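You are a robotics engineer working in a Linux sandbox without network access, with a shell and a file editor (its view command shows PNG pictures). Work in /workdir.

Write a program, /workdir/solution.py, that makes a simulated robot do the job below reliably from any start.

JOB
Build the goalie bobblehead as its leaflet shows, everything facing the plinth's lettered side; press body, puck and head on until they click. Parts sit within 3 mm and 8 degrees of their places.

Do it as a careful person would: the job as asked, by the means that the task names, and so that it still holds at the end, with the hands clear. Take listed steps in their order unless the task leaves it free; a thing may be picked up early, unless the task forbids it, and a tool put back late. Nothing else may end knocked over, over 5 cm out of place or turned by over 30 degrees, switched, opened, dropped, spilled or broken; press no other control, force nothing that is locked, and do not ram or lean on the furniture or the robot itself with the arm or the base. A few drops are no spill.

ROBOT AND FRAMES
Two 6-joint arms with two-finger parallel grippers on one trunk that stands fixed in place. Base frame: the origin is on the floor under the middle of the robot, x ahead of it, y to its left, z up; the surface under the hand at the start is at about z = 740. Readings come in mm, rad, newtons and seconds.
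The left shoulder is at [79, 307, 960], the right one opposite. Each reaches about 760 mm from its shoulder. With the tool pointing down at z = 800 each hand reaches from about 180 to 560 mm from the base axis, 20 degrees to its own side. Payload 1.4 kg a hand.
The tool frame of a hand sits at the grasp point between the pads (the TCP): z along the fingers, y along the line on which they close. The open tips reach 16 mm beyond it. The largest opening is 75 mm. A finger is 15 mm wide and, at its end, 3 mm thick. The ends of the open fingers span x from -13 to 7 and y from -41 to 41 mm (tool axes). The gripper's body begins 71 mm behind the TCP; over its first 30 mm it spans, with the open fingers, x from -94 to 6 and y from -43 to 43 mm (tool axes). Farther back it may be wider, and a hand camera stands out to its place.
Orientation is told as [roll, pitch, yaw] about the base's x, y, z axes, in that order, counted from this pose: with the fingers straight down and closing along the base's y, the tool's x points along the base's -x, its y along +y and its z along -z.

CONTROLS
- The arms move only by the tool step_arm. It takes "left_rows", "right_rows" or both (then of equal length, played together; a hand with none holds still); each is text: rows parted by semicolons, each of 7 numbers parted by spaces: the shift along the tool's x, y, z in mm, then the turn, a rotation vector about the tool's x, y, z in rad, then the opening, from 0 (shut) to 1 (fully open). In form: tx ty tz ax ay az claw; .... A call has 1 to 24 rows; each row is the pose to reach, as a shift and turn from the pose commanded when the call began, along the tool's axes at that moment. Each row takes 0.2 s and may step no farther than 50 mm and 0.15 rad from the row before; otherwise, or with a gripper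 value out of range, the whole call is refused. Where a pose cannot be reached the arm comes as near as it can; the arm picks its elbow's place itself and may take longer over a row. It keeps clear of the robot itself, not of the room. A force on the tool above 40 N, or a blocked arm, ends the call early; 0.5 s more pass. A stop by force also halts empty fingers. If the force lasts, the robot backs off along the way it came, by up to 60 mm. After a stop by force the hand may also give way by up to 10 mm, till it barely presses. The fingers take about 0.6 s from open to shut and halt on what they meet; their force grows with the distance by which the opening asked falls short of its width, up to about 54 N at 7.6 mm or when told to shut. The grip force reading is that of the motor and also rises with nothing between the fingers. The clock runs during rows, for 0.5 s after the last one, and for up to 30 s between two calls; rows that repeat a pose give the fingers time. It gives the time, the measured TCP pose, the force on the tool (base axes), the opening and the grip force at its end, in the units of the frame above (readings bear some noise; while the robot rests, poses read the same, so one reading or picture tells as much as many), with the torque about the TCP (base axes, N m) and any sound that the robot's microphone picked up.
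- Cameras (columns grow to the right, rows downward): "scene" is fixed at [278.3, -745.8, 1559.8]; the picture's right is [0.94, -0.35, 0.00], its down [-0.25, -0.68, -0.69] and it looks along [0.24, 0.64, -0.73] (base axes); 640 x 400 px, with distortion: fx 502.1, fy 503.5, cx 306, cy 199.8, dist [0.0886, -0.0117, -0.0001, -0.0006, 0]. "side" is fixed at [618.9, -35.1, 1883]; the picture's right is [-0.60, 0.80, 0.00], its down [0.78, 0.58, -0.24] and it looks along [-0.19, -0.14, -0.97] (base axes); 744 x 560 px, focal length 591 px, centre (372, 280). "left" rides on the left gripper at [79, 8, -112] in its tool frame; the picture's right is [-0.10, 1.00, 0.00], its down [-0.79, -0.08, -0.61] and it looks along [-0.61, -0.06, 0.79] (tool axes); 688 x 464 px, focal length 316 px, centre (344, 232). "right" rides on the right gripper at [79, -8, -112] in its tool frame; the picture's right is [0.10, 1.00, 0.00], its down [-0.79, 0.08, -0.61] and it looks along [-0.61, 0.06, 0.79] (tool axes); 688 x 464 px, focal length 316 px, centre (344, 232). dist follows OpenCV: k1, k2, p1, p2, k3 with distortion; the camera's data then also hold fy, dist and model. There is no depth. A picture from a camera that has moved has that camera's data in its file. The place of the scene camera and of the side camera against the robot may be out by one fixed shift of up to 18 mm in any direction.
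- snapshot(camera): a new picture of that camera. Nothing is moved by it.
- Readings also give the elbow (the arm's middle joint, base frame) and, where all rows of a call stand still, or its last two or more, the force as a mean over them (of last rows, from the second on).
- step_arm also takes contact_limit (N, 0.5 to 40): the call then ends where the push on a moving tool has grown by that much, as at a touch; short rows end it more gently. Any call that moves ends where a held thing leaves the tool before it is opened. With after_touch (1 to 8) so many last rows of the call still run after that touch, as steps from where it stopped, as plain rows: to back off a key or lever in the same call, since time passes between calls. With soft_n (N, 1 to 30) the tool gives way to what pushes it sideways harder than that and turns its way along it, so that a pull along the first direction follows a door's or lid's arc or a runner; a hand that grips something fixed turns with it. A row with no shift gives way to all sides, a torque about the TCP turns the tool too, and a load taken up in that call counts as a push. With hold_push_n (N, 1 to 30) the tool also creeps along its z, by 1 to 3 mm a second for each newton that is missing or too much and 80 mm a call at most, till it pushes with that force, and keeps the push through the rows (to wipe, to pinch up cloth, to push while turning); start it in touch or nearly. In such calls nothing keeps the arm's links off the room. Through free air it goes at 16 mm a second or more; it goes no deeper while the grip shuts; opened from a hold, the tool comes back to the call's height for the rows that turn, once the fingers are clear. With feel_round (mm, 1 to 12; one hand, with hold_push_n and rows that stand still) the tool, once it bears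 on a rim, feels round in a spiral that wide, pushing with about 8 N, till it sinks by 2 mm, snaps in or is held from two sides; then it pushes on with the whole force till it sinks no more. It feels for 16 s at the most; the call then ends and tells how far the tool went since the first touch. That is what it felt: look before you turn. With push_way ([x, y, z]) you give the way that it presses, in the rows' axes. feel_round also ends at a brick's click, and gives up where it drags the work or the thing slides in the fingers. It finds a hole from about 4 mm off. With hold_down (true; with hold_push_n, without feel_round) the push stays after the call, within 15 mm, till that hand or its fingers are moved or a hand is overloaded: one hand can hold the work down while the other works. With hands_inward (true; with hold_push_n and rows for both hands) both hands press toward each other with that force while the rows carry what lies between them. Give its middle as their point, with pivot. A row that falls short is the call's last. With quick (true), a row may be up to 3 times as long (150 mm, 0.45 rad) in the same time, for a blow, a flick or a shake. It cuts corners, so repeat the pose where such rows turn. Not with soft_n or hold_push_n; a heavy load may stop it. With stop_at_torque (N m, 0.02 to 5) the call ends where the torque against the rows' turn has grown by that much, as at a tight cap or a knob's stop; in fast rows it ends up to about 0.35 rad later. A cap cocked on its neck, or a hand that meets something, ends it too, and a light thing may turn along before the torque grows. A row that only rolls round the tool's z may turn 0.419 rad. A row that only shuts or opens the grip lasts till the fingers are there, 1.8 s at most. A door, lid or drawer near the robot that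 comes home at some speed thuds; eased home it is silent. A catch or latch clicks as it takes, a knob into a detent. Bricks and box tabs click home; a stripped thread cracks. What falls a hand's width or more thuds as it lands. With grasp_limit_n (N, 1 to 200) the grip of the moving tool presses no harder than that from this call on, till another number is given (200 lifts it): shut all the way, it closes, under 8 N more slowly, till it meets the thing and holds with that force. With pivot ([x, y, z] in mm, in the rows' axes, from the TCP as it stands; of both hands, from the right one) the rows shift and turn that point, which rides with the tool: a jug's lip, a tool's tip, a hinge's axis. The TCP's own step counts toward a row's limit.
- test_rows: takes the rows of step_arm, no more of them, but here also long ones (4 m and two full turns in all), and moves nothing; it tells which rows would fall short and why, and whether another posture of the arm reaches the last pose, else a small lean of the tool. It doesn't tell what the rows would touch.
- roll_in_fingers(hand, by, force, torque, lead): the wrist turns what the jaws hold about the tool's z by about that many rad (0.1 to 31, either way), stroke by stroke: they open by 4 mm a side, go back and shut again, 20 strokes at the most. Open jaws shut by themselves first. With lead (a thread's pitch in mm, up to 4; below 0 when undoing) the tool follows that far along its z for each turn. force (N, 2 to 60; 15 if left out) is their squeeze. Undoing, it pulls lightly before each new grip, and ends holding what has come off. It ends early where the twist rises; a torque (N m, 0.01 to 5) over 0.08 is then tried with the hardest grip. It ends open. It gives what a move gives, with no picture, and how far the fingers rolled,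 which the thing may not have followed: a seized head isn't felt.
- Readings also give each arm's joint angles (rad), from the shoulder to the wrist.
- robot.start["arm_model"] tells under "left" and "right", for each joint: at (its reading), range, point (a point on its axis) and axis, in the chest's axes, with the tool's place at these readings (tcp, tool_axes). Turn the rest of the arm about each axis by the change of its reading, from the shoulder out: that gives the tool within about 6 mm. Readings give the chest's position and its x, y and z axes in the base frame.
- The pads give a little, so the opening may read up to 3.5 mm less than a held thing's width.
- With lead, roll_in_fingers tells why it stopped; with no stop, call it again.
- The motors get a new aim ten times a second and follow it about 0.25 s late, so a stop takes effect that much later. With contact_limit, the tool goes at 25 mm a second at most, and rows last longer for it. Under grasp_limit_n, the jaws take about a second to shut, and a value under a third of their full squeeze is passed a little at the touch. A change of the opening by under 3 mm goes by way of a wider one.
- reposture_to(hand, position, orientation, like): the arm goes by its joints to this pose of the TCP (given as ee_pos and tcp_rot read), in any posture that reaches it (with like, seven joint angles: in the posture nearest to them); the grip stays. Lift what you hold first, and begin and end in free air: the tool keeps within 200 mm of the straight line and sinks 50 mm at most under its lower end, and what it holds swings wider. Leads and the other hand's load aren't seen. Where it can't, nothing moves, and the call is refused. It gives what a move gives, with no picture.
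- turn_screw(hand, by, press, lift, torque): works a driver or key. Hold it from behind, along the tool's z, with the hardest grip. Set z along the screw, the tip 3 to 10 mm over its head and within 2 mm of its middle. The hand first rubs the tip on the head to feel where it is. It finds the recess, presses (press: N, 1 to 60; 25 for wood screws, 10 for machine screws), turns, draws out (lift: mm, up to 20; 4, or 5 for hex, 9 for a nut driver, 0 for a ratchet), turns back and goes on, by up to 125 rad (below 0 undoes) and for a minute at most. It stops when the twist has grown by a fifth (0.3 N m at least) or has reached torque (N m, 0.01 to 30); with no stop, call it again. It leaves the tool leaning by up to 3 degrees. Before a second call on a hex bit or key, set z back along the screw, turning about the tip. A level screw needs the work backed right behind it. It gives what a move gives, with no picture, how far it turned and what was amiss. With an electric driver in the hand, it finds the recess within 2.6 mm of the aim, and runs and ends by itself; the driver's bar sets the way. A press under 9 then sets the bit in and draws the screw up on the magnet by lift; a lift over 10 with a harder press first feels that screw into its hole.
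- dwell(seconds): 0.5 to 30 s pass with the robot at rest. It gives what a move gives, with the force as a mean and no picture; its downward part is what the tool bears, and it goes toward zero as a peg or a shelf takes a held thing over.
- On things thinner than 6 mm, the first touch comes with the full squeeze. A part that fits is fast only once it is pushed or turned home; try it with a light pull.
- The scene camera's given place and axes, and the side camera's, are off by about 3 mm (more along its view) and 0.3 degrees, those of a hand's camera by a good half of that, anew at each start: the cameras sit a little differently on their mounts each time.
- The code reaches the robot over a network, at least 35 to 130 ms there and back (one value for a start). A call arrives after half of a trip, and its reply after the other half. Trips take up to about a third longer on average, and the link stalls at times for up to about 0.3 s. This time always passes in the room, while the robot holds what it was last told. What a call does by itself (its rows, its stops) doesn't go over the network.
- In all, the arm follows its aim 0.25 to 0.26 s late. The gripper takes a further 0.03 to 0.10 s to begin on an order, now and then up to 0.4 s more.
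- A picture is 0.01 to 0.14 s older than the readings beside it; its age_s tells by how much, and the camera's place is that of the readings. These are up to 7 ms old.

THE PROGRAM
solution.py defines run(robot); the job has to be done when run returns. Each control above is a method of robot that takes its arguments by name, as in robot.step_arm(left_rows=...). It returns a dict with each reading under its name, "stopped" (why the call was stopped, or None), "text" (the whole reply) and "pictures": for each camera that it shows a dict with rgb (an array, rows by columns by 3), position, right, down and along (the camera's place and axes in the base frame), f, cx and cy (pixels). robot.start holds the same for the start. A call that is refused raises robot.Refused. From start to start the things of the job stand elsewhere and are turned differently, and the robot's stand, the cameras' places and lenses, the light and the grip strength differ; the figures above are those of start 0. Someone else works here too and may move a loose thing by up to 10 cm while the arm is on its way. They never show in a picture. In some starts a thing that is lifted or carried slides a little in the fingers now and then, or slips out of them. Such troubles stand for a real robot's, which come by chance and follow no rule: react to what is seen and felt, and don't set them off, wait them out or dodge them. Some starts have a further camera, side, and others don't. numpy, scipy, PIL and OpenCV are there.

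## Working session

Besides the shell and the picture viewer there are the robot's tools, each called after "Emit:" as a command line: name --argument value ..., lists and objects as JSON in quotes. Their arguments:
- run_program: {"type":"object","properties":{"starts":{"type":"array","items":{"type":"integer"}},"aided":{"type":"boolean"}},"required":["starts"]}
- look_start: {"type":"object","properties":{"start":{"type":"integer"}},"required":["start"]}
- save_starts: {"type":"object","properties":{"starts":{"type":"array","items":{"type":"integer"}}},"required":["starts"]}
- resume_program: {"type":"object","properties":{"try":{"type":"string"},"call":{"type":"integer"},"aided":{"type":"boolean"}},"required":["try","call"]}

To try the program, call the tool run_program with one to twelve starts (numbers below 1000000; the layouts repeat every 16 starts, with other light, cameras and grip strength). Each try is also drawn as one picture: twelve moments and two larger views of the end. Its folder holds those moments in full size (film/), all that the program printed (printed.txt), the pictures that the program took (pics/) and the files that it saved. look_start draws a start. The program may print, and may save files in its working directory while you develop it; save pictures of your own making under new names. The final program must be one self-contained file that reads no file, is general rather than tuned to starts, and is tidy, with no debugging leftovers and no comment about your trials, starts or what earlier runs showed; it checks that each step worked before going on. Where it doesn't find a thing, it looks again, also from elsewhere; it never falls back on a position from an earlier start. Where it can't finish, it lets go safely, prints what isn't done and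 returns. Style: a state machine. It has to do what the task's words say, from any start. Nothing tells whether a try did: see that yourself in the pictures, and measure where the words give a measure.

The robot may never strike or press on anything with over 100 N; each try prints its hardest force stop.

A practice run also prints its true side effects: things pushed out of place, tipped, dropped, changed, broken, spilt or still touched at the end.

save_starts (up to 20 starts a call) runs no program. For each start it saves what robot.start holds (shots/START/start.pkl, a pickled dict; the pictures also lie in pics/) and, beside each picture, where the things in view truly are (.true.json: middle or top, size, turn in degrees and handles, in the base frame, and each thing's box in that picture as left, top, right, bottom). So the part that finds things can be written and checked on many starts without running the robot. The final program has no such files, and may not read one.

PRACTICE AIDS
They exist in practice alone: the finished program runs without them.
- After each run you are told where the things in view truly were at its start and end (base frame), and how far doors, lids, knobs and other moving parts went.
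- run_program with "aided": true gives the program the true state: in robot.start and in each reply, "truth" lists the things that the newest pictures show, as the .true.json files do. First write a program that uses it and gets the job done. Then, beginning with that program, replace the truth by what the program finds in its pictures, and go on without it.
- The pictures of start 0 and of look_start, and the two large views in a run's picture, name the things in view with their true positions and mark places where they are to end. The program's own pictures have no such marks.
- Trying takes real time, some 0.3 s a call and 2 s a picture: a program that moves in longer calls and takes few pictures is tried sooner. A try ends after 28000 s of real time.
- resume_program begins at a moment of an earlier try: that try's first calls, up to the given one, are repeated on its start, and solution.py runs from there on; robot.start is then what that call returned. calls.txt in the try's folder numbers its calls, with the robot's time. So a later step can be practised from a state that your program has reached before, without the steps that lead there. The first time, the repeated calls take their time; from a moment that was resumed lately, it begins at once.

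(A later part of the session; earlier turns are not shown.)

```bash
cd /workdir && cat src/g_arm.py src/h_room.py src/i_plan.py
```

```text
# ---------------------------------------------------------------- driving an arm

class Arm:
    """Drives one arm. Its joints are soft and stick, so a command leads each moving joint by its lag."""
    LAG = np.array([0.007, 0.024, 0.013, 0.018, 0.015, 0.015])
    PLAY = np.array([3.3, 1.6, 0.2, 0.5, 1.1, 1.4]) / 1000
    YIELD = np.array([13, 13.2, 13.3, 72, 82, 62]) / 1e6    # rad for each N mm

    def __init__(self, robot, side):
        model, chest = robot.start['arm_model'][side], np.array(robot.start['chest position'], float)
        self.robot, self.side, self.opening = robot, side, WIDEST
        self.foot = shift(*(chest + np.array(model['point'][0]) * [1, 1, 0]))
        self.command = LINKAGE.inverse(inv(self.foot) @ pose(chest + model['tcp'], np.transpose(model['tool_axes'])))
        self.q, self.play, self.lag = self.command, np.zeros(6), np.array([-self.LAG, self.LAG])
        self.snaps, self.pops, self.listener, self.pair = 0, 0, lambda: None, [self]
        self.read(robot.start)

    def read(self, reply):
        roll, pitch, yaw = reply[self.side + '_tcp_rot']
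        tool = shift(*reply[self.side + '_ee_pos']) @ turn('z', yaw) @ turn('y', pitch) @ turn('x', roll) @ FINGERS_DOWN
        before, self.q = self.q, LINKAGE.inverse(inv(self.foot) @ tool)
        self.reply, self.width = reply, reply[self.side + '_width']
        far = np.abs(self.q - before) > 0.03
        self.play = np.where(far, self.q - self.command, self.play + before - self.q).clip(-self.PLAY, self.PLAY)
        self.listener()

    @property
    def joints(self):
        """The readings, less the gears' play and with the give under the hand's weight."""
        return self.q + self.play + LINKAGE.sag(self.q)

    def send(self, commands, **options):
        """Plays joint commands, one to a row; a step that is too long for a row is split."""
        path = [self.command]
        for q in commands:
            step = untwist(inv(LINKAGE.forward(path[-1])) @ LINKAGE.forward(q))
            rows = int(max(np.linalg.norm(step[:3]) / 42, np.linalg.norm(step[3:]) / 0.13)) + 1
            path += list(np.linspace(path[-1], q, rows + 1)[1:])
        for i in range(1, len(path), 24):
            steps = inv(LINKAGE.forward(self.command)) @ LINKAGE.forward(path[i:i + 24])
            rows = ';'.join(' '.join(f'{v:.5f}' for v in (*untwist(T), self.opening / WIDEST)) for T in steps)
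            reply = self.robot.step_arm(**{self.side + '_rows': rows}, **options)
            self.command = path[i:i + 24][-1]
            self.snaps += reply['text'].count('snap')
            self.pops += reply['text'].count('pop')
            self.read(reply)
            if reply['stopped']:
                for arm in self.pair:
                    arm.regain(reply)
                raise Trouble(f'the {self.side} arm was stopped: {reply["stopped"]}')

    def regain(self, reply):
        """After a stop the commanded poses of both arms are unknown; this sets one to where it stands."""
        self.read(reply)
        self.command = self.q
        position, orientation = (self.reply[self.side + key] for key in ('_ee_pos', '_tcp_rot'))
        with contextlib.suppress(self.robot.Refused):
            self.read(self.robot.reposture_to(hand=self.side, position=position, orientation=orientation))

    def drive(self, rows, lead, slack=20):
        """Passes through postures, a row each, and learns the lags from where the joints come to rest."""
        commands, start = [], self.q
        for a, b in zip([start, *rows], rows):
            lead = np.clip(lead + 10 * (b - a), *self.lag)
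            commands.append(b + lead)
        self.send(commands + commands[-1:] * 2)
        short = rows[-1] - self.q
        gap = (LINKAGE.forward(rows[-1]) - LINKAGE.forward(self.q))[:3, 3]
        if np.linalg.norm(gap - UP * np.clip(gap[2], 0, 18)) > slack:    # a load may pull the hand down
            self.relax()
            raise Trouble(f'the {self.side} hand is held up')
        stuck = np.abs(self.q - start) < 0.0004
        for lag, sign in zip(self.lag, (-1, 1)):
            lag += np.where(lead == lag, 0.6 * short + 0.002 * sign * stuck, 0).clip(-0.02, 0.02)
            lag[:] = sign * np.clip(sign * lag, 0.1 * self.LAG, 2.2 * self.LAG)

    def follow(self, way, pace):
        """Goes along a line of postures, easing in and out, at up to `pace` mm a row."""
        way = np.array([self.q, *way])
        T = LINKAGE.forward(way)
        turns = Rotation.from_matrix((inv(T[:-1]) @ T[1:])[:, :3, :3]).magnitude()
        gone = np.r_[0, np.cumsum(np.maximum(np.linalg.norm(np.diff(T[:, :3, 3], axis=0), axis=1), 300 * turns))]
        t = np.linspace(0, 1, int(1.7 * gone[-1] / pace) + 3)[1:]
        t = gone[-1] * (t - 0.7 * np.sin(2 * np.pi * t) / (2 * np.pi))
        rows = np.transpose([np.interp(t, gone, q) for q in way.T])
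        self.drive(rows, np.clip(self.command - self.q, *self.lag) / 2, 9 + pace / 2)

    def nudge(self, step):
        """Turns some joints a little; the others are unloaded, so that their friction holds them."""
        self.drive([self.q + step], np.select([step < 0, step > 0], list(self.lag), self.lag.mean(0)))

    def relax(self):
        neutral = self.q + self.lag.mean(0)
        self.send([(self.command + neutral) / 2, neutral, neutral])

    def fingers(self, opening):
        if opening != self.opening:
            self.opening = opening
            self.send([self.q + self.lag.mean(0)] * 4)


# ---------------------------------------------------------------- keeping clear of things

PARK = {side: np.array([0.6 * sign, -0.35, 1.9, 1.2, 0, 0]) for side, sign in SIDES.items()}
OTHER = {'left': 'right', 'right': 'left'}
STAND = Shape(box(GREY, (0, 0, 860), (152, 425, 32)) + rod(GREY, (-30, 0, 890), (-30, 0, 1600), 40))


def front_edge(belief, views):
    """A frame on the table's near edge, with y toward the parts: the first strong line before them."""
    plinth, angles = belief.pose('plinth'), np.linspace(-0.22, 0.22, 23)
    nearest = min(belief.pose(name, 'plinth')[1, 3] for name in belief.things())
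    offsets = np.arange(min(nearest, -100) - 70, -520, -5.0)
    lines = apply(plinth @ turn('z', angles)[:, None] @ shift(y=offsets), shift(x=np.arange(-400, 401, 16))[:, :3, 3])
    score = np.zeros((len(angles), len(offsets) - 4))
    for view, camera in views:
        uv = view.project(apply(inv(camera), lines))
        rgb, seen = np.array([sample(view.rgb, each) for each in uv]), view.shows(uv)
        seen = seen[:, :-4] & seen[:, 4:]
        step = np.log((rgb[:, :-4] + 3) / (rgb[:, 4:] + 3)).clip(-0.4, 0.4) * seen[..., None]
        straight = np.linalg.norm((step[:, :, 1:] * step[:, :, :-1]).clip(0).sum(2), axis=-1)
        score += ndimage.maximum_filter(straight * (np.abs(step.sum(2)) / (np.abs(step).sum(2) + 1e-6)).max(-1) ** 4, (3, 5))
    first = np.argmax(score.max(0) > 0.4 * score.max())
    return plinth @ turn('z', angles[score[:, first:first + 8].max(1).argmax()]) @ shift(y=offsets[first + 2])


class Ground:
    """Where the table was seen bare. What hides it elsewhere is taken for an obstacle.

    Among the parts and near the robot such an obstacle is taken to be low; farther off it may be
    the leaflet, so there it rises steeply from its edge.
    """
    CELL, CORNER, CELLS = 10.0, np.array([0.0, -1000.0, TABLE]), (110, 200, 50)

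    def __init__(self, belief, views):
        self.cells = self.CORNER + self.CELL * np.moveaxis(np.indices((*self.CELLS[:2], 1))[..., 0], 0, -1)
        bare, self.edge = np.zeros(self.CELLS[:2], bool), front_edge(belief, views)
        for view, camera in views:
            uv = view.project(apply(inv(camera), self.cells))
            bare |= view.shows(uv) & (sample(blur(view.odds[..., -1], 1.2), uv) > 0.5)
        bare = ndimage.binary_erosion(ndimage.binary_closing(bare))
        scene = belief.scene('world', belief.things())
        for shape, T in scene:
            bare |= shape.distance(apply(inv(T), self.cells)) < 45 + 0.5 * shape.high[2]
        corners = np.vstack([apply(T, shape.corners) for shape, T in scene])[:, :2]
        ring = 300 * turn('z', np.arange(16) * np.pi / 8)[:, :2, 0]
        near = np.vstack([corners] + [belief.pose(side + ' foot')[:2, 3] + ring for side in SIDES])
        self.inside = Delaunay(near).find_simplex(self.cells[..., :2]) >= 0
        slope = 2.7 * self.CELL * ndimage.distance_transform_edt(~bare & ~self.inside)
        self.height = np.where(bare, -1, np.where(self.inside, 55, np.clip(slope, 55, 280)))
        self.height[self.cells[..., 0] < 170] = -1
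        self.free = self.CELL * ndimage.distance_transform_edt(self.CELL * np.arange(self.CELLS[2]) > self.height[..., None])

    def distance(self, points):
        cells = np.moveaxis((points - self.CORNER) / self.CELL, -1, 0)
        return ndimage.map_coordinates(self.free, cells, order=1, mode='nearest')

    def room(self, spots, scene):
        """How far places on the table are from obstacles, from these things and from the edge."""
        return np.min([self.distance(spots), apply(inv(self.edge), spots)[:, 1] - 20]
                      + [shape.distance(apply(inv(T), spots)) for shape, T in scene], axis=0)

    def spots(self, scene):
        """Places on the table with room around them to set a part down."""
        spots = self.cells[::4, ::4][self.inside[::4, ::4]]
        return spots[(self.room(spots, scene) > 62) & (spots[:, 0] > 280)]


def cargo_spheres(shape, T):
    """Spheres that fill a part's bounding box."""
    counts = np.ceil((shape.high - shape.low) / 16).astype(int)
    cell = (shape.high - shape.low) / counts
    centres = apply(T, shape.low + cell * (np.array(list(np.ndindex(*counts))) + 0.5))
    return np.c_[centres, np.full(len(centres), 0.4 * np.linalg.norm(cell))]


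class Room:
    """All that one arm has to keep clear of."""
    LEVERS = np.array([500, 500, 400, 250, 200, 100])

    def __init__(self, belief, ground, side, ignored=(), parked=False):
        self.belief, self.ground, self.side = belief, ground, side
        self.scene = belief.scene('world', [name for name in belief.things() if name not in ignored])
        centres, radii = belief.spheres(OTHER[side], (PARK if parked else belief.joints)[OTHER[side]], hand_spheres(WIDEST))
        self.other = centres[radii > 12], radii[radii > 12] + 20

    def clearance(self, q, hand):
        """The least gap at each posture.

        The fingertips may come down to the table; the rest of the hand counts as bigger the farther it is from them.
        """
        hand = hand + np.c_[0 * hand[:, :3], 0.04 * np.linalg.norm(hand[:, :3], axis=1)]
        centres, radii = self.belief.spheres(self.side, q, hand)
        gaps = [centres[..., 2] - TABLE - radii + 3 * (radii < 4), STAND.distance(centres, radii)]
        gaps += [shape.distance(apply(inv(T), centres), radii) for shape, T in self.scene]
        if self.ground:
            gaps.append(self.ground.distance(centres) - radii)
        big = centres[:, radii > 12]
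        apart = (cdist(big.reshape(-1, 3), self.other[0]) - self.other[1]).min(1).reshape(len(big), -1)
        return np.minimum(np.min(gaps, axis=(0, 2)), (apart - radii[radii > 12]).min(1))

    def sight(self, hands, target):
        """How far the camera's line of sight to a point keeps from all that, for each pose of the hand."""
        eyes = (hands @ self.belief.local[self.side + ' camera'])[..., None, :3, 3]
        line = target + np.linspace(0.2, 0.9, 20)[:, None] * (eyes - target)
        gaps = [shape.distance(apply(inv(T), line)) for shape, T in self.scene]
        gaps.append((cdist(line.reshape(-1, 3), self.other[0]) - self.other[1] + 20).min(1).reshape(line.shape[:-1]))
        return np.min(gaps, axis=(0, -1))

    def route(self, start, goal, hand, laden):
        """Postures from start to goal, by way of raised ones where that keeps clearer.

        A load goes low and over the bare table, where a fall would do least harm.
        """
        ends = self.clearance(np.array([start, goal]), hand)

        def raised(q):
            T = LINKAGE.forward(q)
            inward = -unit(T[:3, 3] * [1, 1, 0])
            Q = LINKAGE.inverse(np.array([shift(*(UP * up + inward * back)) @ T
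                                          for up in (0, 25, 60, 110, 180) for back in (0, 60, 140)][1:]))
            return [q, *Q[LINKAGE.margin(Q) > 0.02], np.r_[q[0], PARK[self.side][1:]]]

        def length(a, b):
            return np.linalg.norm((b - a) * self.LEVERS)

        def cost(a, b, least):
            q = np.linspace(a, b, int(length(a, b) / 18) + 2)
            gap, hands = self.clearance(q, hand), self.belief.pose(self.side + ' foot') @ LINKAGE.forward(q)
            height = apply(hands, hand[:, :3])[..., 2].min(1) - TABLE
            risk = 8 * np.clip(1 - height / (55 if laden else 150), 0, 1)
            if laden:
                below = hands[:, :3, 3] * [1, 1, 0] + TABLE * UP
                risk += height / 40 + 4 * np.clip(1 - self.ground.room(below, self.scene) / 70, 0, 2)
            return length(a, b) * np.mean(1 + np.maximum(0, 35 - gap) ** 2 / 60 + risk) + 1e5 * max(0, least - gap.min())

        least = np.minimum(ends - 2, 8)
        firsts = [(cost(start, a, least[0]), a) for a in raised(start)]
        lasts = [(cost(b, goal, least[1]), b) for b in raised(goal)]
        best, way = 4e4, None
        for (first, a), (last, b) in sorted(itertools.product(firsts, lasts),
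                                            key=lambda pair: pair[0][0] + pair[1][0] + length(pair[0][1], pair[1][1])):
            if first + last + length(a, b) >= best:
                break
            total = first + last + cost(a, b, least.min())
            if total < best:
                best, way = total, [*np.linspace(start, a, 8)[1:], *np.linspace(a, b, 16)[1:], *np.linspace(b, goal, 8)[1:]]
        if way is None:
            raise Trouble(f'the {self.side} arm finds no clear way')
        return way


# ---------------------------------------------------------------- choosing grips

# A hold: the point between the pads, the lean of the closing line, the sides to come from, the spot of
# the pads that meets the point, the width there, the opening before and after, and its drawback.
Hold = namedtuple('Hold', 'centre lean spins pad width opening cost')
Grip = namedtuple('Grip', 'hand width opening way gate cost')
Leg = namedtuple('Leg', 'part side grip start seat cost swept')
PITCHES = (0.1, 0.25, 0.4, 0.55, 0.7, 0.85, 1.0, 1.1, 1.2, 1.28, 1.35, 1.42)
ODD_PITCHES = (*np.arange(-3.05, 0, 0.15), *np.arange(1.55, 3.15, 0.15))
HOLDS = {
    'backdrop': [Hold((0, 0, z), 0, (0, np.pi), (-2, 0, 3), 72, WIDEST, cost) for z, cost in ((50, 0), (65, 0.5), (80, 1.5))]
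    + [Hold((0, 0, 84), 0, (0,), (2, 0, 11), 72, WIDEST, 4)],
    'body': [Hold((0, -2, 66), 0, (0, np.pi), (-2, 0, 6), 58.6, WIDEST, 0),
             Hold((0, 0, 81), 0, (0, np.pi), (-2, 0, 6), 52, WIDEST, 3),
             Hold((0, 0, 72), 0, (np.pi / 2, -np.pi / 2), (0, 0, 10), 27, 60, 3)],
    'stick': [Hold((-15 - (z - 12) * np.tan(SHAFT_LEAN), 0, z), -SHAFT_LEAN, (0, np.pi), (0, 0, 10), width, 26, cost)
              for z, width, cost in ((34, 9.8, 0), (54, 6, 0.5), (72, 6, 1.5))],
    'puck': [Hold((0, 0, 7), 0, (0,), (3.5, 0, 13.5), 18, 32, 0)],
    'head': [Hold((0, 1, 43), 0, [spin], (-2, 0, 4), 47 + 6 * np.sin(spin) ** 2, WIDEST, 0) for spin in ROUND]}
TIP_PADS = {'backdrop': (-0.5, 0, 15), 'stick': (-0.5, 0, 15), 'body': (0, 0, 11)}    # for a part that lies


@functools.lru_cache(None)
def grips(name, fallen):
    """The grips on a part. Each comes in along `way`; its fingers are clear of the part `gate` mm before."""
    shape, holds, found = SHAPES[name], HOLDS[name], []
    if fallen and name in TIP_PADS:
        holds = holds + [hold._replace(pad=TIP_PADS[name], cost=hold.cost + 2) for hold in holds]
    for hold in holds:
        for spin, pitch in itertools.product(hold.spins, PITCHES + ODD_PITCHES * fallen):
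            facing = shift(*hold.centre) @ turn('y', hold.lean) @ turn('z', np.pi / 2 + spin)
            hand = facing @ turn('y', -pitch) @ FINGERS_DOWN @ shift(*-np.array(hold.pad))
            way = facing[:3, 0] if name == 'backdrop' else hand[:3, 2]
            spheres, shut, room = hand_spheres(hold.opening), hand_spheres(hold.width), (hold.opening - hold.width) / 2
            passing = apply(hand, spheres[:, :3]) - np.arange(0, 90, 4.0)[:, None, None] * way
            gap = shape.distance(passing, spheres[:, 3]).min(1)
            if gap.min() > min(4, room - 0.6) and shape.distance(apply(hand, shut[:, :3]), shut[:, 3]).min() > -3.5:
                gate = 4.0 * np.flatnonzero(gap < room + 3).max(initial=3) + 6
                found.append(Grip(hand, hold.width, hold.opening, way, gate, hold.cost))
    return found


def backed(grip, distance):
    return shift(*(-distance * grip.way)) @ grip.hand


def lift(name):
    return 20 + max(15, SEATS[name].depth)


def pitch_of(hand):
    return np.arctan2(-hand[..., 2, 0], -hand[..., 2, 2])


def strain(q):
    """How much worse than an easy one each posture is; infinite where it is out of reach."""
    margin = LINKAGE.margin(q)
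    return np.where(margin > 0.07, 30 * np.maximum(0, 0.35 - margin) ** 2 + 0.5 * q[..., 4] ** 2
                    + 2 * np.maximum(0, 1.2 - q[..., 2]) ** 2, np.inf)


def blind(belief, side, hand):
    """Whether the camera of a hand that has this pose on a part fails to see the part's foot from above."""
    camera = hand @ belief.local[side + ' camera']
    _, down, ahead = apply(inv(camera), -10 * UP)
    return down < -0.67 * ahead or unit(camera[:3, 3])[2] < 0.2


def lays(belief, name):
    """The ways to put a part on the table between legs: upright, as it lies now, or half turned over."""
    down = -belief.pose(name)[2, :3]
    lying = belief.parent[name] == 'world' and down[2] > -0.95
    if name in IN_REST:
        return [SHAPES[name].lying((0, np.sign(down[1]) or 1, 0))] * int(lying)
    downs = [down] * int(lying) + [down * [1, 1, 0] + [0, 0.01, 0]] * int(down[2] > 0.3)
    return [np.eye(4)] + [SHAPES[name].lying(each) for each in downs]


class Planner:
    """Finds the cheapest way of a part to its seat, in legs between which it is put on the table."""

    def __init__(self, belief, ground, failures):
        self.belief, self.ground, self.failures = belief, ground, failures

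    def stops(self, name, scene, vacate):
        spots, seat = self.ground.spots(scene), self.belief.pose('plinth')
        if vacate is not None:
            low = vacate[vacate[:, 2] - vacate[:, 3] < TABLE + SHAPES[name].high[2] + 25]
            spots = spots[(cdist(spots[:, :2], low[:, :2]) - low[:, 3]).min(1, initial=99) > 55]
        places = stand(spots[:, :1], spots[:, 1:2], heading(seat) + ROUND[::2]).reshape(-1, 4, 4)
        return np.reshape([places @ lay for lay in lays(self.belief, name)], (-1, 4, 4))

    def effort(self, name, side, grip, poses):
        """The cost of one grip on a part at each of these poses, whatever else stands there."""
        hands, cost, spheres = poses @ grip.hand, np.full(len(poses), np.inf), hand_spheres(grip.opening)
        k = (hands[:, 2, :3] @ spheres[:, :3].T - spheres[:, 3]).min(1) + hands[:, 2, 3] > TABLE - 1
        k &= (poses[:, 2, :3] @ grip.way < 0.1) & (hands[:, 2, 2] < 0)
        k &= (poses[:, 2, 2] < 0.95) | (pitch_of(hands) > -0.8)
        cost[k] = strain(self.belief.posture(side, hands[k])) + 3 * (pitch_of(hands[k]) - 0.45) ** 2
        return cost + grip.cost / 2 + 4 * self.failures.count((name, side, grip.hand.tolist()))

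    def leg(self, name, ignored=(), vacate=None, held=None):
        """The first leg of the way. With `held`, a side and a grip, the part is in that grip already.

        With `vacate`, spheres that another way sweeps, the leg ends on the table and clear of them.
        """
        belief, seat, spins = self.belief, SEATS[name], turn('z', ROUND if name == 'puck' else ROUND[:1])
        starts, goals = belief.pose(name) @ spins, belief.pose('plinth') @ seat.pose @ spins
        if seat.base != 'plinth':
            goals = goals @ SEATS[seat.base].pose
        rooms = {side: Room(belief, self.ground, side, [name, *ignored], parked=True) for side in SIDES}
        poses = np.concatenate([starts, goals, self.stops(name, rooms['left'].scene, vacate)])
        ends = np.arange(len(starts), len(starts) + len(goals))
        options = [held] * bool(held) + list(itertools.product(SIDES, grips(name, bool(starts[0, 2, 2] < 0.95))))
        cost, postures = np.transpose([self.effort(name, *option, poses) for option in options]), {}
        cost[ends] = 2 * cost[ends] + [0 if pitch_of(grip.hand) > 0 else np.inf for _, grip in options]
        if held:
            cost[:len(starts)], cost[0, 0], postures[0, 0] = np.inf, 0, belief.joints[held[0]][None]
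        useful = np.isfinite(cost).any(0)
        cost, options = cost[:, useful], list(itertools.compress(options, useful))
        for _ in range(2000 if options else 0):
            total, path = cheapest(cost, len(starts), ends, vacate is None)
            if total == np.inf:
                break
            if all(pair in postures for pair in path):
                (start, k), (end, _) = path[:2]
                swept = [belief.spheres(options[k][0], postures[i, k], hand_spheres(options[k][1].opening)) for i, k in path]
                swept = np.vstack([np.c_[centres.reshape(-1, 3), np.tile(radii, len(centres))] for centres, radii in swept])
                goal = seat._replace(pose=seat.pose @ spins[end - ends[0]]) if end in ends else Seat('world', poses[end], 0, False)
                return Leg(name, *options[k], poses[start], goal, total, swept)
            for i, k in set(path) - set(postures):
                side, grip = options[k]
                hands = [poses[i] @ backed(grip, d) for d in np.linspace(0, grip.gate + 25, 4)]
                q = postures[i, k] = belief.posture(side, np.array(hands + [shift(z=z) @ hands[0] for z in (15, lift(name))]))
                gap = rooms[side].clearance(q, hand_spheres(grip.opening)).min()
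                sight = rooms[side].sight(hands[0], poses[i][:3, 3] + 12 * UP if i in ends else hands[0][:3, 3])
                cost[i, k] += max(0, 14 - gap) ** 2 / 25 + max(0, 4 - gap) ** 2
                cost[i, k] += 14 if i in ends and blind(belief, side, grip.hand) else 5 * np.clip(8 - sight, 0, 8)
                if gap < 0 or LINKAGE.margin(q).min() < 0.04:
                    cost[i, k] = np.inf
        return None

    def in_the_way(self, leg, name, movable):
        """The movable part that spoils the way of another, if any, and the room that this way needs."""
        ideal = self.leg(name, movable) if movable else None
        if not ideal or (leg and leg.cost < ideal.cost + 4):
            return None, None
        gaps = [shape.distance(apply(inv(T), ideal.swept[:, :3]), ideal.swept[:, 3]).min()
                for shape, T in self.belief.scene('world', movable)]
        return movable[np.argmin(gaps)], ideal.swept


def cheapest(cost, starts, ends, direct):
    """The best chain of up to five legs in a table of costs (poses by grips), as pairs of pose and grip."""
    poses, options = (np.arange(n) for n in cost.shape)
    reached, trail, best = np.where(poses < starts, 0, np.inf), [], (np.inf, [])
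    for legs in range(5):
        origin = (reached[:, None] + cost).argmin(0)
        held = reached[origin] + cost[origin, options] + 12
        if held.min() >= best[0]:
            break
        choice = (held + cost).argmin(1)
        reached = held[choice] + cost[poses, choice]
        trail.append((origin, choice))
        end, path = ends[reached[ends].argmin()], []
        total = reached[end] if legs or direct else np.inf
        for origin, choice in trail[::-1]:
            path = [(origin[choice[end]], choice[end]), (end, choice[end])] + path
            end = path[0][0]
        best = min(best, (total, path))
        reached[:ends[-1] + 1] = np.inf
    return best
```

```bash
cd /workdir && cat src/j_sight.py src/k_skills.py
```

```text
# ---------------------------------------------------------------- finding things

# A first sieve: circles (height, radius) about a thing's middle and the paints that should show on them.
BARE = -1
PROBES = {'plinth': [(16, 8, [GLOSS]), (14, 26, [GLOSS]), (9, 78, [BARE])],
          'rest': [(45, 14, [PURPLE]), (87, 2, [GREEN]), (40, 75, [BARE])],
          'body': [(76, 7, [PURPLE, WHITE]), (80, 12, [PURPLE, GREEN]), (28, 8, [WHITE, GREEN, GREY]), (40, 52, [BARE])],
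          'head': [(48, 10, [PURPLE]), (32, 18, [PURPLE, WHITE]), (32, 52, [BARE])],
          'puck': [(5, 3, [BLACK]), (5, 17, [BARE]), (5, 26, [BARE])]}
FALLEN_PROBES = {'backdrop': [(3, 8, [PURPLE, GREY]), (3, 18, [PURPLE, GREY]), (3, 68, [BARE])],
                 'body': [(20, 9, [PURPLE]), (18, 18, [PURPLE, GREEN, BLACK]), (10, 75, [BARE])],
                 'stick': [(3, 3, [BLACK]), (3, 30, [BARE])],
                 'head': [(26, 8, [PURPLE, WHITE]), (26, 18, [PURPLE, WHITE]), (26, 52, [BARE])],
                 'puck': [(8, 3, [BLACK]), (8, 20, [BARE]), (8, 28, [BARE])]}
SEEN = {**dict.fromkeys(SHAPES, 0.42), 'plinth': 0.5, 'backdrop': 0.55}    # the least score of a true fit
Sight = namedtuple('Sight', 'side joints view')
Finding = namedtuple('Finding', 'score belief')


def as_at(belief, sight):
    """The belief with the arm where it was for this picture."""
    belief = belief.moved()
    belief.arm_moved(sight.side, sight.joints)
    return belief


def in_view(view, T, name):
    return view.shows(view.project(apply(T, MARKS[name][None])))[0]


def sieve(view, camera, probes, odds_of_place):
    """The likeliest places on the table for a thing, by the colours in a picture: (promise, x, y)."""
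    cells = np.stack(np.meshgrid(np.arange(120, 860, 5.0), np.arange(-800, 650, 5.0), TABLE), -1)[:, :, 0]
    promise = odds_of_place(cells[..., :2])
    for height, radius, paints in probes:
        centre = apply(inv(camera), cells + height * UP)
        odds = blur(view.odds[..., paints].sum(-1).clip(0, 1) * view.clear, 0.7)
        reach = radius * view.f / centre[..., 2:].clip(50)
        circle = [sample(odds, view.project(centre) + reach * way) for way in turn('z', ROUND[::2])[:, :2, 0]]
        promise = promise * np.mean(circle, axis=0) * view.shows(view.project(centre))
    peaks = (promise == ndimage.maximum_filter(promise, 13)) & (promise > 0.02)
    return sorted(zip(promise[peaks], *cells[peaks][:, :2].T), reverse=True)[:3]


def seek(belief, view, camera, name, rounds=2):
    """Searches for a thing with all that sits on it. Returns how well it shows, and the belief so guided."""
    family = belief.family(name)
    others = belief.scene(camera, [other for other in belief.things() if other not in family])
    for _ in range(rounds):
        group = belief.scene(camera, family)
        score, T = Finder(view, group, belief.spread(name, camera), others).search(group)
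        belief = belief.told(name, camera, T, doubt(2, 2, 0.03, 0.03))
    return score, belief


def fit(prior, guess, view, camera, name):
    """Fits a thing with all that sits on it. Returns how well it then shows, and the belief."""
    shown = prior.family(name)
    everything = shown + [other for other in prior.things() if other not in shown]

    def outlines(trial):
        scene = trial.scene(camera, everything)
        edges = {member: outline(view, scene, i) for i, member in enumerate(shown)}
        if 'backdrop' in edges:
            edges['backdrop'] = with_net(view, scene, shown.index('backdrop'), edges['backdrop'])
        return edges

    fitted, share = prior.fitted(view, camera, outlines, guess, (2.5, 2, 1.5, 1, 1))
    before, after = (sum(len(edges.uv) for edges in outlines(each).values()) for each in (prior, fitted))
    return Finding((seek(fitted, view, camera, name, 1)[0] + share) / 2 * min(1, 1.3 * after / (before + 1)), fitted)


def best(findings):
    return max(findings, key=lambda finding: finding.score)


def find_again(belief, view, camera, name, trust=0.04):
    """Fits a thing where it is expected, and also as if it had been shifted or had slid.

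    The second fit is taken only if it scores better by more than `trust`.
    """
    parent, jolted, pivot = belief.parent[name], belief.moved(), np.eye(4)
    if parent == 'world':
        jolted.jolt(name, 12, 0.2)
    elif parent in SIDES:
        pivot = inv(belief.local[name])
        jolted.loosen(name, [0.7, 0.5, 0.7, 0.04, 0.12, 0.04], pivot)
        jolted.loosen(name, doubt(1, 6, 0, 0), inv(belief.pose(name)) @ shift(*belief.middle(name)))
    else:
        jolted.loosen(name, doubt(1, 2, 0.08, 0.03))
    steady = fit(belief, seek(belief, view, camera, name)[1], view, camera, name)
    guess, findings = seek(jolted, view, camera, name)[1], [steady._replace(score=steady.score + trust)]
    for lean in (0, -0.07, 0.07, -0.14, 0.14) if name == 'backdrop' else (0,):
        change = np.zeros(len(belief.P))
        change[belief.block[name]] = adjoint(shift(*pivot[:3, 3]))[:, 3] * lean
        findings.append(fit(jolted, guess.moved(change), view, camera, name))
    return steady if best(findings) is findings[0] else best(findings)


def still_there(belief, sights, name):
    """Whether any of these pictures shows a thing about where it is believed to be."""
    for sight in sights:
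        there, camera = as_at(belief, sight), sight.side + ' camera'
        if in_view(sight.view, there.pose(name, camera), name) and find_again(there, sight.view, camera, name).score > 0.5:
            return True
    return False


def recognise(belief, view, camera, name, poses):
    """Tries a loose thing at each of these poses, roughly, and returns the best finding."""
    trials = [seek(belief.with_loose(name, T, 15, 0.2), view, camera, name, 1) for T in poses]
    findings = []
    for (_, guess), T in sorted(zip(trials, poses), key=lambda pair: -pair[0][0])[:3 + len(poses) // 20]:
        prior = belief.with_loose(name, shift(*(guess.pose(name) - T)[:2, 3]) @ T, 30, 0.3)
        guess = prior.told(name, camera, guess.pose(name, camera), doubt(3, 3, 0.1, 0.1))
        findings.append(fit(prior, seek(guess, view, camera, name, 2)[1], view, camera, name))
    return best(findings)


def poses_at(name, x, y, fallen):
    """The poses of a thing that stands or lies at a place on the table, facing all ways."""
    lays = [SHAPES[name].lying(down) for down in DOWN[name]] if fallen else [shift(*-MARKS[name][:2])]
    turns = 1 if name == 'puck' and not fallen else 12 if name in ('puck', 'head') and fallen else 16
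    return np.concatenate([stand(x, y, np.arange(turns) * 2 * np.pi / turns) @ lay for lay in lays])


def known_poses(belief, name):
    """Where a thing was last seen, and the seats that a part may have dropped into."""
    seats = [seats[name] for seats in (IN_REST, SEATS) if name in seats and seats[name].base in belief.things()]
    poses = [belief.pose(seat.base) @ seat.pose @ shift(z=0.3 * seat.depth * seat.clicks) for seat in seats]
    if name in belief.things():
        steps = (0,) if name in SEATS else range(-90, 91, 30)
        poses += [shift(x, y) @ belief.pose(name) for x, y in itertools.product(steps, steps)]
    return poses


def search(belief, sights, name, odds_of_place, upset):
    """Findings of a loose thing in these pictures, each with its picture, the likeliest first.

    A part is also tried lying down if things have been upset, or if it is not seen standing.
    """
    beliefs, found = [as_at(belief, sight) for sight in sights], []

    def attempt(i, poses):
        view, camera = sights[i].view, sights[i].side + ' camera'
        poses = [T for T in poses if in_view(view, inv(beliefs[i].pose(camera)) @ T, name)]
        if poses:
            score, guess = recognise(beliefs[i], view, camera, name, poses)
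            found.append((Finding(score * odds_of_place(guess.middle(name)[:2]) ** 0.3, guess), sights[i]))

    for i in range(len(sights)) if upset or len(sights) == 1 else ():
        attempt(i, known_poses(belief, name))
    for fallen, probes in enumerate((PROBES, FALLEN_PROBES)):
        if name in probes and (upset or max((finding.score for finding, _ in found), default=0) < 0.55):
            leads = [(*lead, i) for i, sight in enumerate(sights)
                     for lead in sieve(sight.view, beliefs[i].pose(sight.side + ' camera'), probes[name], odds_of_place)]
            for _, x, y, i in sorted(leads, reverse=True)[:10 if len(sights) > 1 else 2]:
                poses = poses_at(name, x, y, fallen)
                attempt(i, poses[::7] if len(poses) > 100 and len(sights) > 1 else poses)

    def merit(pair):
        return pair[0].score + 0.03 * len(agreeing(found, pair[0], name))

    return sorted(found, key=merit, reverse=True)


def agreeing(found, finding, name):
    """Those of the findings that show a thing about as well, and in about the same pose, as this one."""
    T = finding.belief.pose(name)
    return [(other, sight) for other, sight in found if other.score > finding.score - 0.15
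            and np.linalg.norm(other.belief.middle(name) - finding.belief.middle(name)) < 70
            and np.linalg.norm(untwist(inv(T) @ other.belief.pose(name))[3:]) < 0.35]


def joined(belief, found, name):
    """The belief after taking in the best finding and those that agree with it, one from each picture."""
    belief = belief.with_loose(name, found[0][0].belief.pose(name), 50, 0.3)
    for finding, sight in {id(pair[1]): pair for pair in agreeing(found, found[0][0], name)[::-1]}.values():
        prior, camera = as_at(belief, sight), sight.side + ' camera'
        guess = prior.told(name, camera, finding.belief.pose(name, camera), doubt(0.3, 0.3, 0.01, 0.01))
        belief = fit(prior, guess, sight.view, camera, name).belief
    return belief


# ---------------------------------------------------------------- moving by sight

SUBSETS = np.array(list(itertools.product((0.0, 1.0), repeat=6)))[1:]
LANDING_NOISE = np.array([3.0, 3.0, 2.5, 5.0, 2.5, 2.5]) / 1000
GLIMPSED, MISSED, LOST = 1, 2, 4    # degrees of doubt about a thing's place; each look that fails adds one


class Skills:
    """The robot's senses and motions, all by way of one belief."""

    def __init__(self, robot):
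        self.robot, self.ground, self.tint = robot, None, dict.fromkeys(SIDES)
        self.arms = {side: Arm(robot, side) for side in SIDES}
        self.belief, self.bad_views = Belief(self.arms), []
        self.doubts = Counter(dict.fromkeys(PROBES, LOST))
        for arm in self.arms.values():
            arm.listener = lambda arm=arm: self.belief.arm_moved(arm.side, arm.joints)
            arm.pair = list(self.arms.values())
            arm.listener()

    def held(self, arm):
        return [name for name in self.belief.things() if self.belief.parent[name] == arm.side]

    def calibrate(self, arm):
        """Learns how a camera sits on its hand from the fingers in its picture."""
        camera, view = arm.side + ' camera', View(self.robot.snapshot(camera=arm.side)['pictures'][arm.side])
        self.belief, _ = self.belief.fitted(
            view, camera, lambda trial: {arm.side: finger_outline(view, trial.pose(arm.side, camera), arm.width)},
            self.belief, (9, 8, 6, 4, 3, 2, 1.5, 1, 1))

    def picture(self, arm):
        view = View(self.robot.snapshot(camera=arm.side)['pictures'][arm.side], self.tint[arm.side])
        view.hide_hand(self.belief.local[arm.side + ' camera'], arm.width)
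        return view

    def look(self, arm, *names, trust=0.04):
        """Updates the belief from a new picture of these things and of what they sit on.

        The greater the trust, the less readily a held part is believed to have slid in the fingers.
        """
        view = self.picture(arm)
        for name in dict.fromkeys(each for name in names if name in SHAPES for each in (self.belief.root(name), name)):
            held = self.belief.parent[name] in SIDES
            score, belief = find_again(self.belief, view, arm.side + ' camera', name, trust if held else 0.04)
            if score < SEEN[name]:
                raise self.not_seen(arm, name)
            self.belief, self.doubts[name] = belief, 0
        return view

    def not_seen(self, arm, name):
        self.doubts[name] = max(self.doubts[name] + 1, MISSED)
        self.bad_views.append(self.belief.pose(arm.side + ' camera')[:3, 3])
        return Trouble(f'the {name} is not seen where it should be')

    def bulk(self, arm):
        """Spheres that fill a hand and what it holds."""
        cargo = [cargo_spheres(*thing) for thing in self.belief.scene(arm.side, self.held(arm))]
        return np.vstack([hand_spheres(arm.width), *cargo])

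    def travel(self, arm, goal, alone=True):
        """Takes an arm to a posture by a way that is clear. If it is to be alone, the other arm is parked first."""
        if alone:
            self.park(self.arms[OTHER[arm.side]])
        if LINKAGE.margin(goal) < -0.01:
            raise Trouble(f'the {arm.side} hand cannot reach its goal')
        held = self.held(arm)
        arm.follow(Room(self.belief, self.ground, arm.side, held).route(arm.q, goal, self.bulk(arm), bool(held)), 40)

    def park(self, arm):
        if np.abs(arm.q - PARK[arm.side]).max() > 0.1:
            self.travel(arm, PARK[arm.side], alone=False)

    def vantage(self, arm, name, alone=True):
        """The cost and the posture of an arm's best near view of a thing, from where no look has just failed.

        A hand that holds a part sees the thing beside the part.
        """
        belief, side, held = self.belief, arm.side, self.held(arm)
        middle = apply(belief.pose(name), SHAPES[name].middle)
        azimuth, pitch, aside = (a.ravel() for a in np.meshgrid(ROUND, np.arange(0.05, 1.2, 0.15), (-90, 90) if held else 0))
        distance = 175 if self.doubts[belief.root(name)] >= MISSED else 125 if alone else 90
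        hands = shift(*middle) @ turn('z', azimuth) @ turn('y', -pitch) @ FINGERS_DOWN @ shift(-10, aside, -distance)
        q, eyes = belief.posture(side, hands), (hands @ belief.local[side + ' camera'])[:, :3, 3]
        gap = Room(belief, self.ground, side, held, alone).clearance(q, self.bulk(arm))
        free = Room(belief, self.ground, side, [*belief.family(name), *held], alone).sight(hands, middle)
        cost = (strain(q) + 4 * (pitch - 0.6) ** 2 + np.maximum(0, 45 - gap) ** 2 / 60 + np.maximum(0, 25 - free) / 5
                + sum(5 * np.exp(-((eyes - eye) ** 2).sum(1) / 100 ** 2) for eye in self.bad_views[-3:]))
        return cost.min() + (np.abs(arm.q - PARK[side]).max() < 0.1), q[cost.argmin()]

    def approach(self, name):
        """Brings a camera near a thing, that of the hand that holds a part if any does. Returns that arm."""
        arms = [arm for arm in self.arms.values() if self.held(arm)] or self.arms.values()
        (cost, q), arm = min(((self.vantage(arm, name), arm) for arm in arms), key=lambda option: option[0][0])
        if cost > 45:
            self.doubts[self.belief.root(name)] += 1
            raise Trouble(f'no camera gets near the {name}')
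        self.travel(arm, q)
        return arm

    def slide(self, arm, hand, pace=12):
        """Takes the hand to a pose along a straight line."""
        start = self.belief.pose(arm.side)
        step = untwist(inv(start) @ hand)
        way = self.belief.posture(arm.side, np.array([start @ twist(t * step) for t in np.linspace(0, 1, 9)]))
        if LINKAGE.margin(way).min() < -0.01:
            raise Trouble(f'the {arm.side} hand cannot reach its goal')
        arm.follow(way[1:] - np.linspace(way[0] - arm.q, 0, 9)[1:], pace)

    def miss(self, arm, point, goal):
        """The motion, in its own axes, that takes a frame that rides with the hand to its goal."""
        return untwist(inv(self.belief.pose(arm.side) @ point) @ goal)

    def steer(self, arm, point, goal, scale):
        """Nudges such a frame till its scaled miss is under 1, each time by the few joints that promise most.

        Returns whether it was there from the first.
        """
        for nudges in range(10):
            miss = scale @ self.miss(arm, point, goal)
            if np.abs(miss).max() < 1 + 0.07 * nudges:
                break
            J = scale @ adjoint(inv(point)) @ LINKAGE.jacobian(arm.q)
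            steps = np.linalg.pinv(J * SUBSETS[:, None]) @ miss * SUBSETS
            left = ((steps @ J.T - miss) ** 2).sum(1) + 0.5 * SUBSETS @ ((J * LANDING_NOISE) ** 2).sum(0).clip(0, 6)
            step = steps[left.argmin()]
            arm.nudge(step + np.where(step != 0, arm.play + np.sign(step) * arm.PLAY, 0))
        return nudges == 0

    def lower(self, arm, point, distance):
        """Lowers a frame that rides with the hand by the shoulder alone, that far or till it rests on something."""
        start, command = self.belief.pose(arm.side) @ point, arm.q + arm.lag.mean(0)
        lever = -start[2, :3] @ (adjoint(inv(point)) @ LINKAGE.jacobian(arm.q))[:3, 1]
        command[1] = arm.q[1] + arm.lag[1, 1]
        while True:
            left = (self.belief.pose(arm.side) @ point - start)[2, 3] + distance
            if left < 1 or (command[1] - arm.q[1] - arm.lag[1, 1]) * lever > 3.5:
                return
            command[1] += min(left, 8) / lever
            arm.send([command] * 2)

    def press(self, arm, part, goal, force):
        """Draws a held part toward its goal and pushes it down there with about that force.

        The command leads the soft arm by 80 mm at most, or the arm would count as blocked.
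        """
        point = self.belief.local[part]
        J = adjoint(inv(point)) @ LINKAGE.jacobian(arm.q)
        step = np.linalg.solve(J, self.miss(arm, point, goal))
        give = J[2] * arm.YIELD
        command = arm.q + step + np.clip(3 * step, *arm.lag) - give * min(force, 80 / np.linalg.norm(J[:3] @ give))
        arm.send([*np.linspace(arm.command, command, 6)[1:], command])
```

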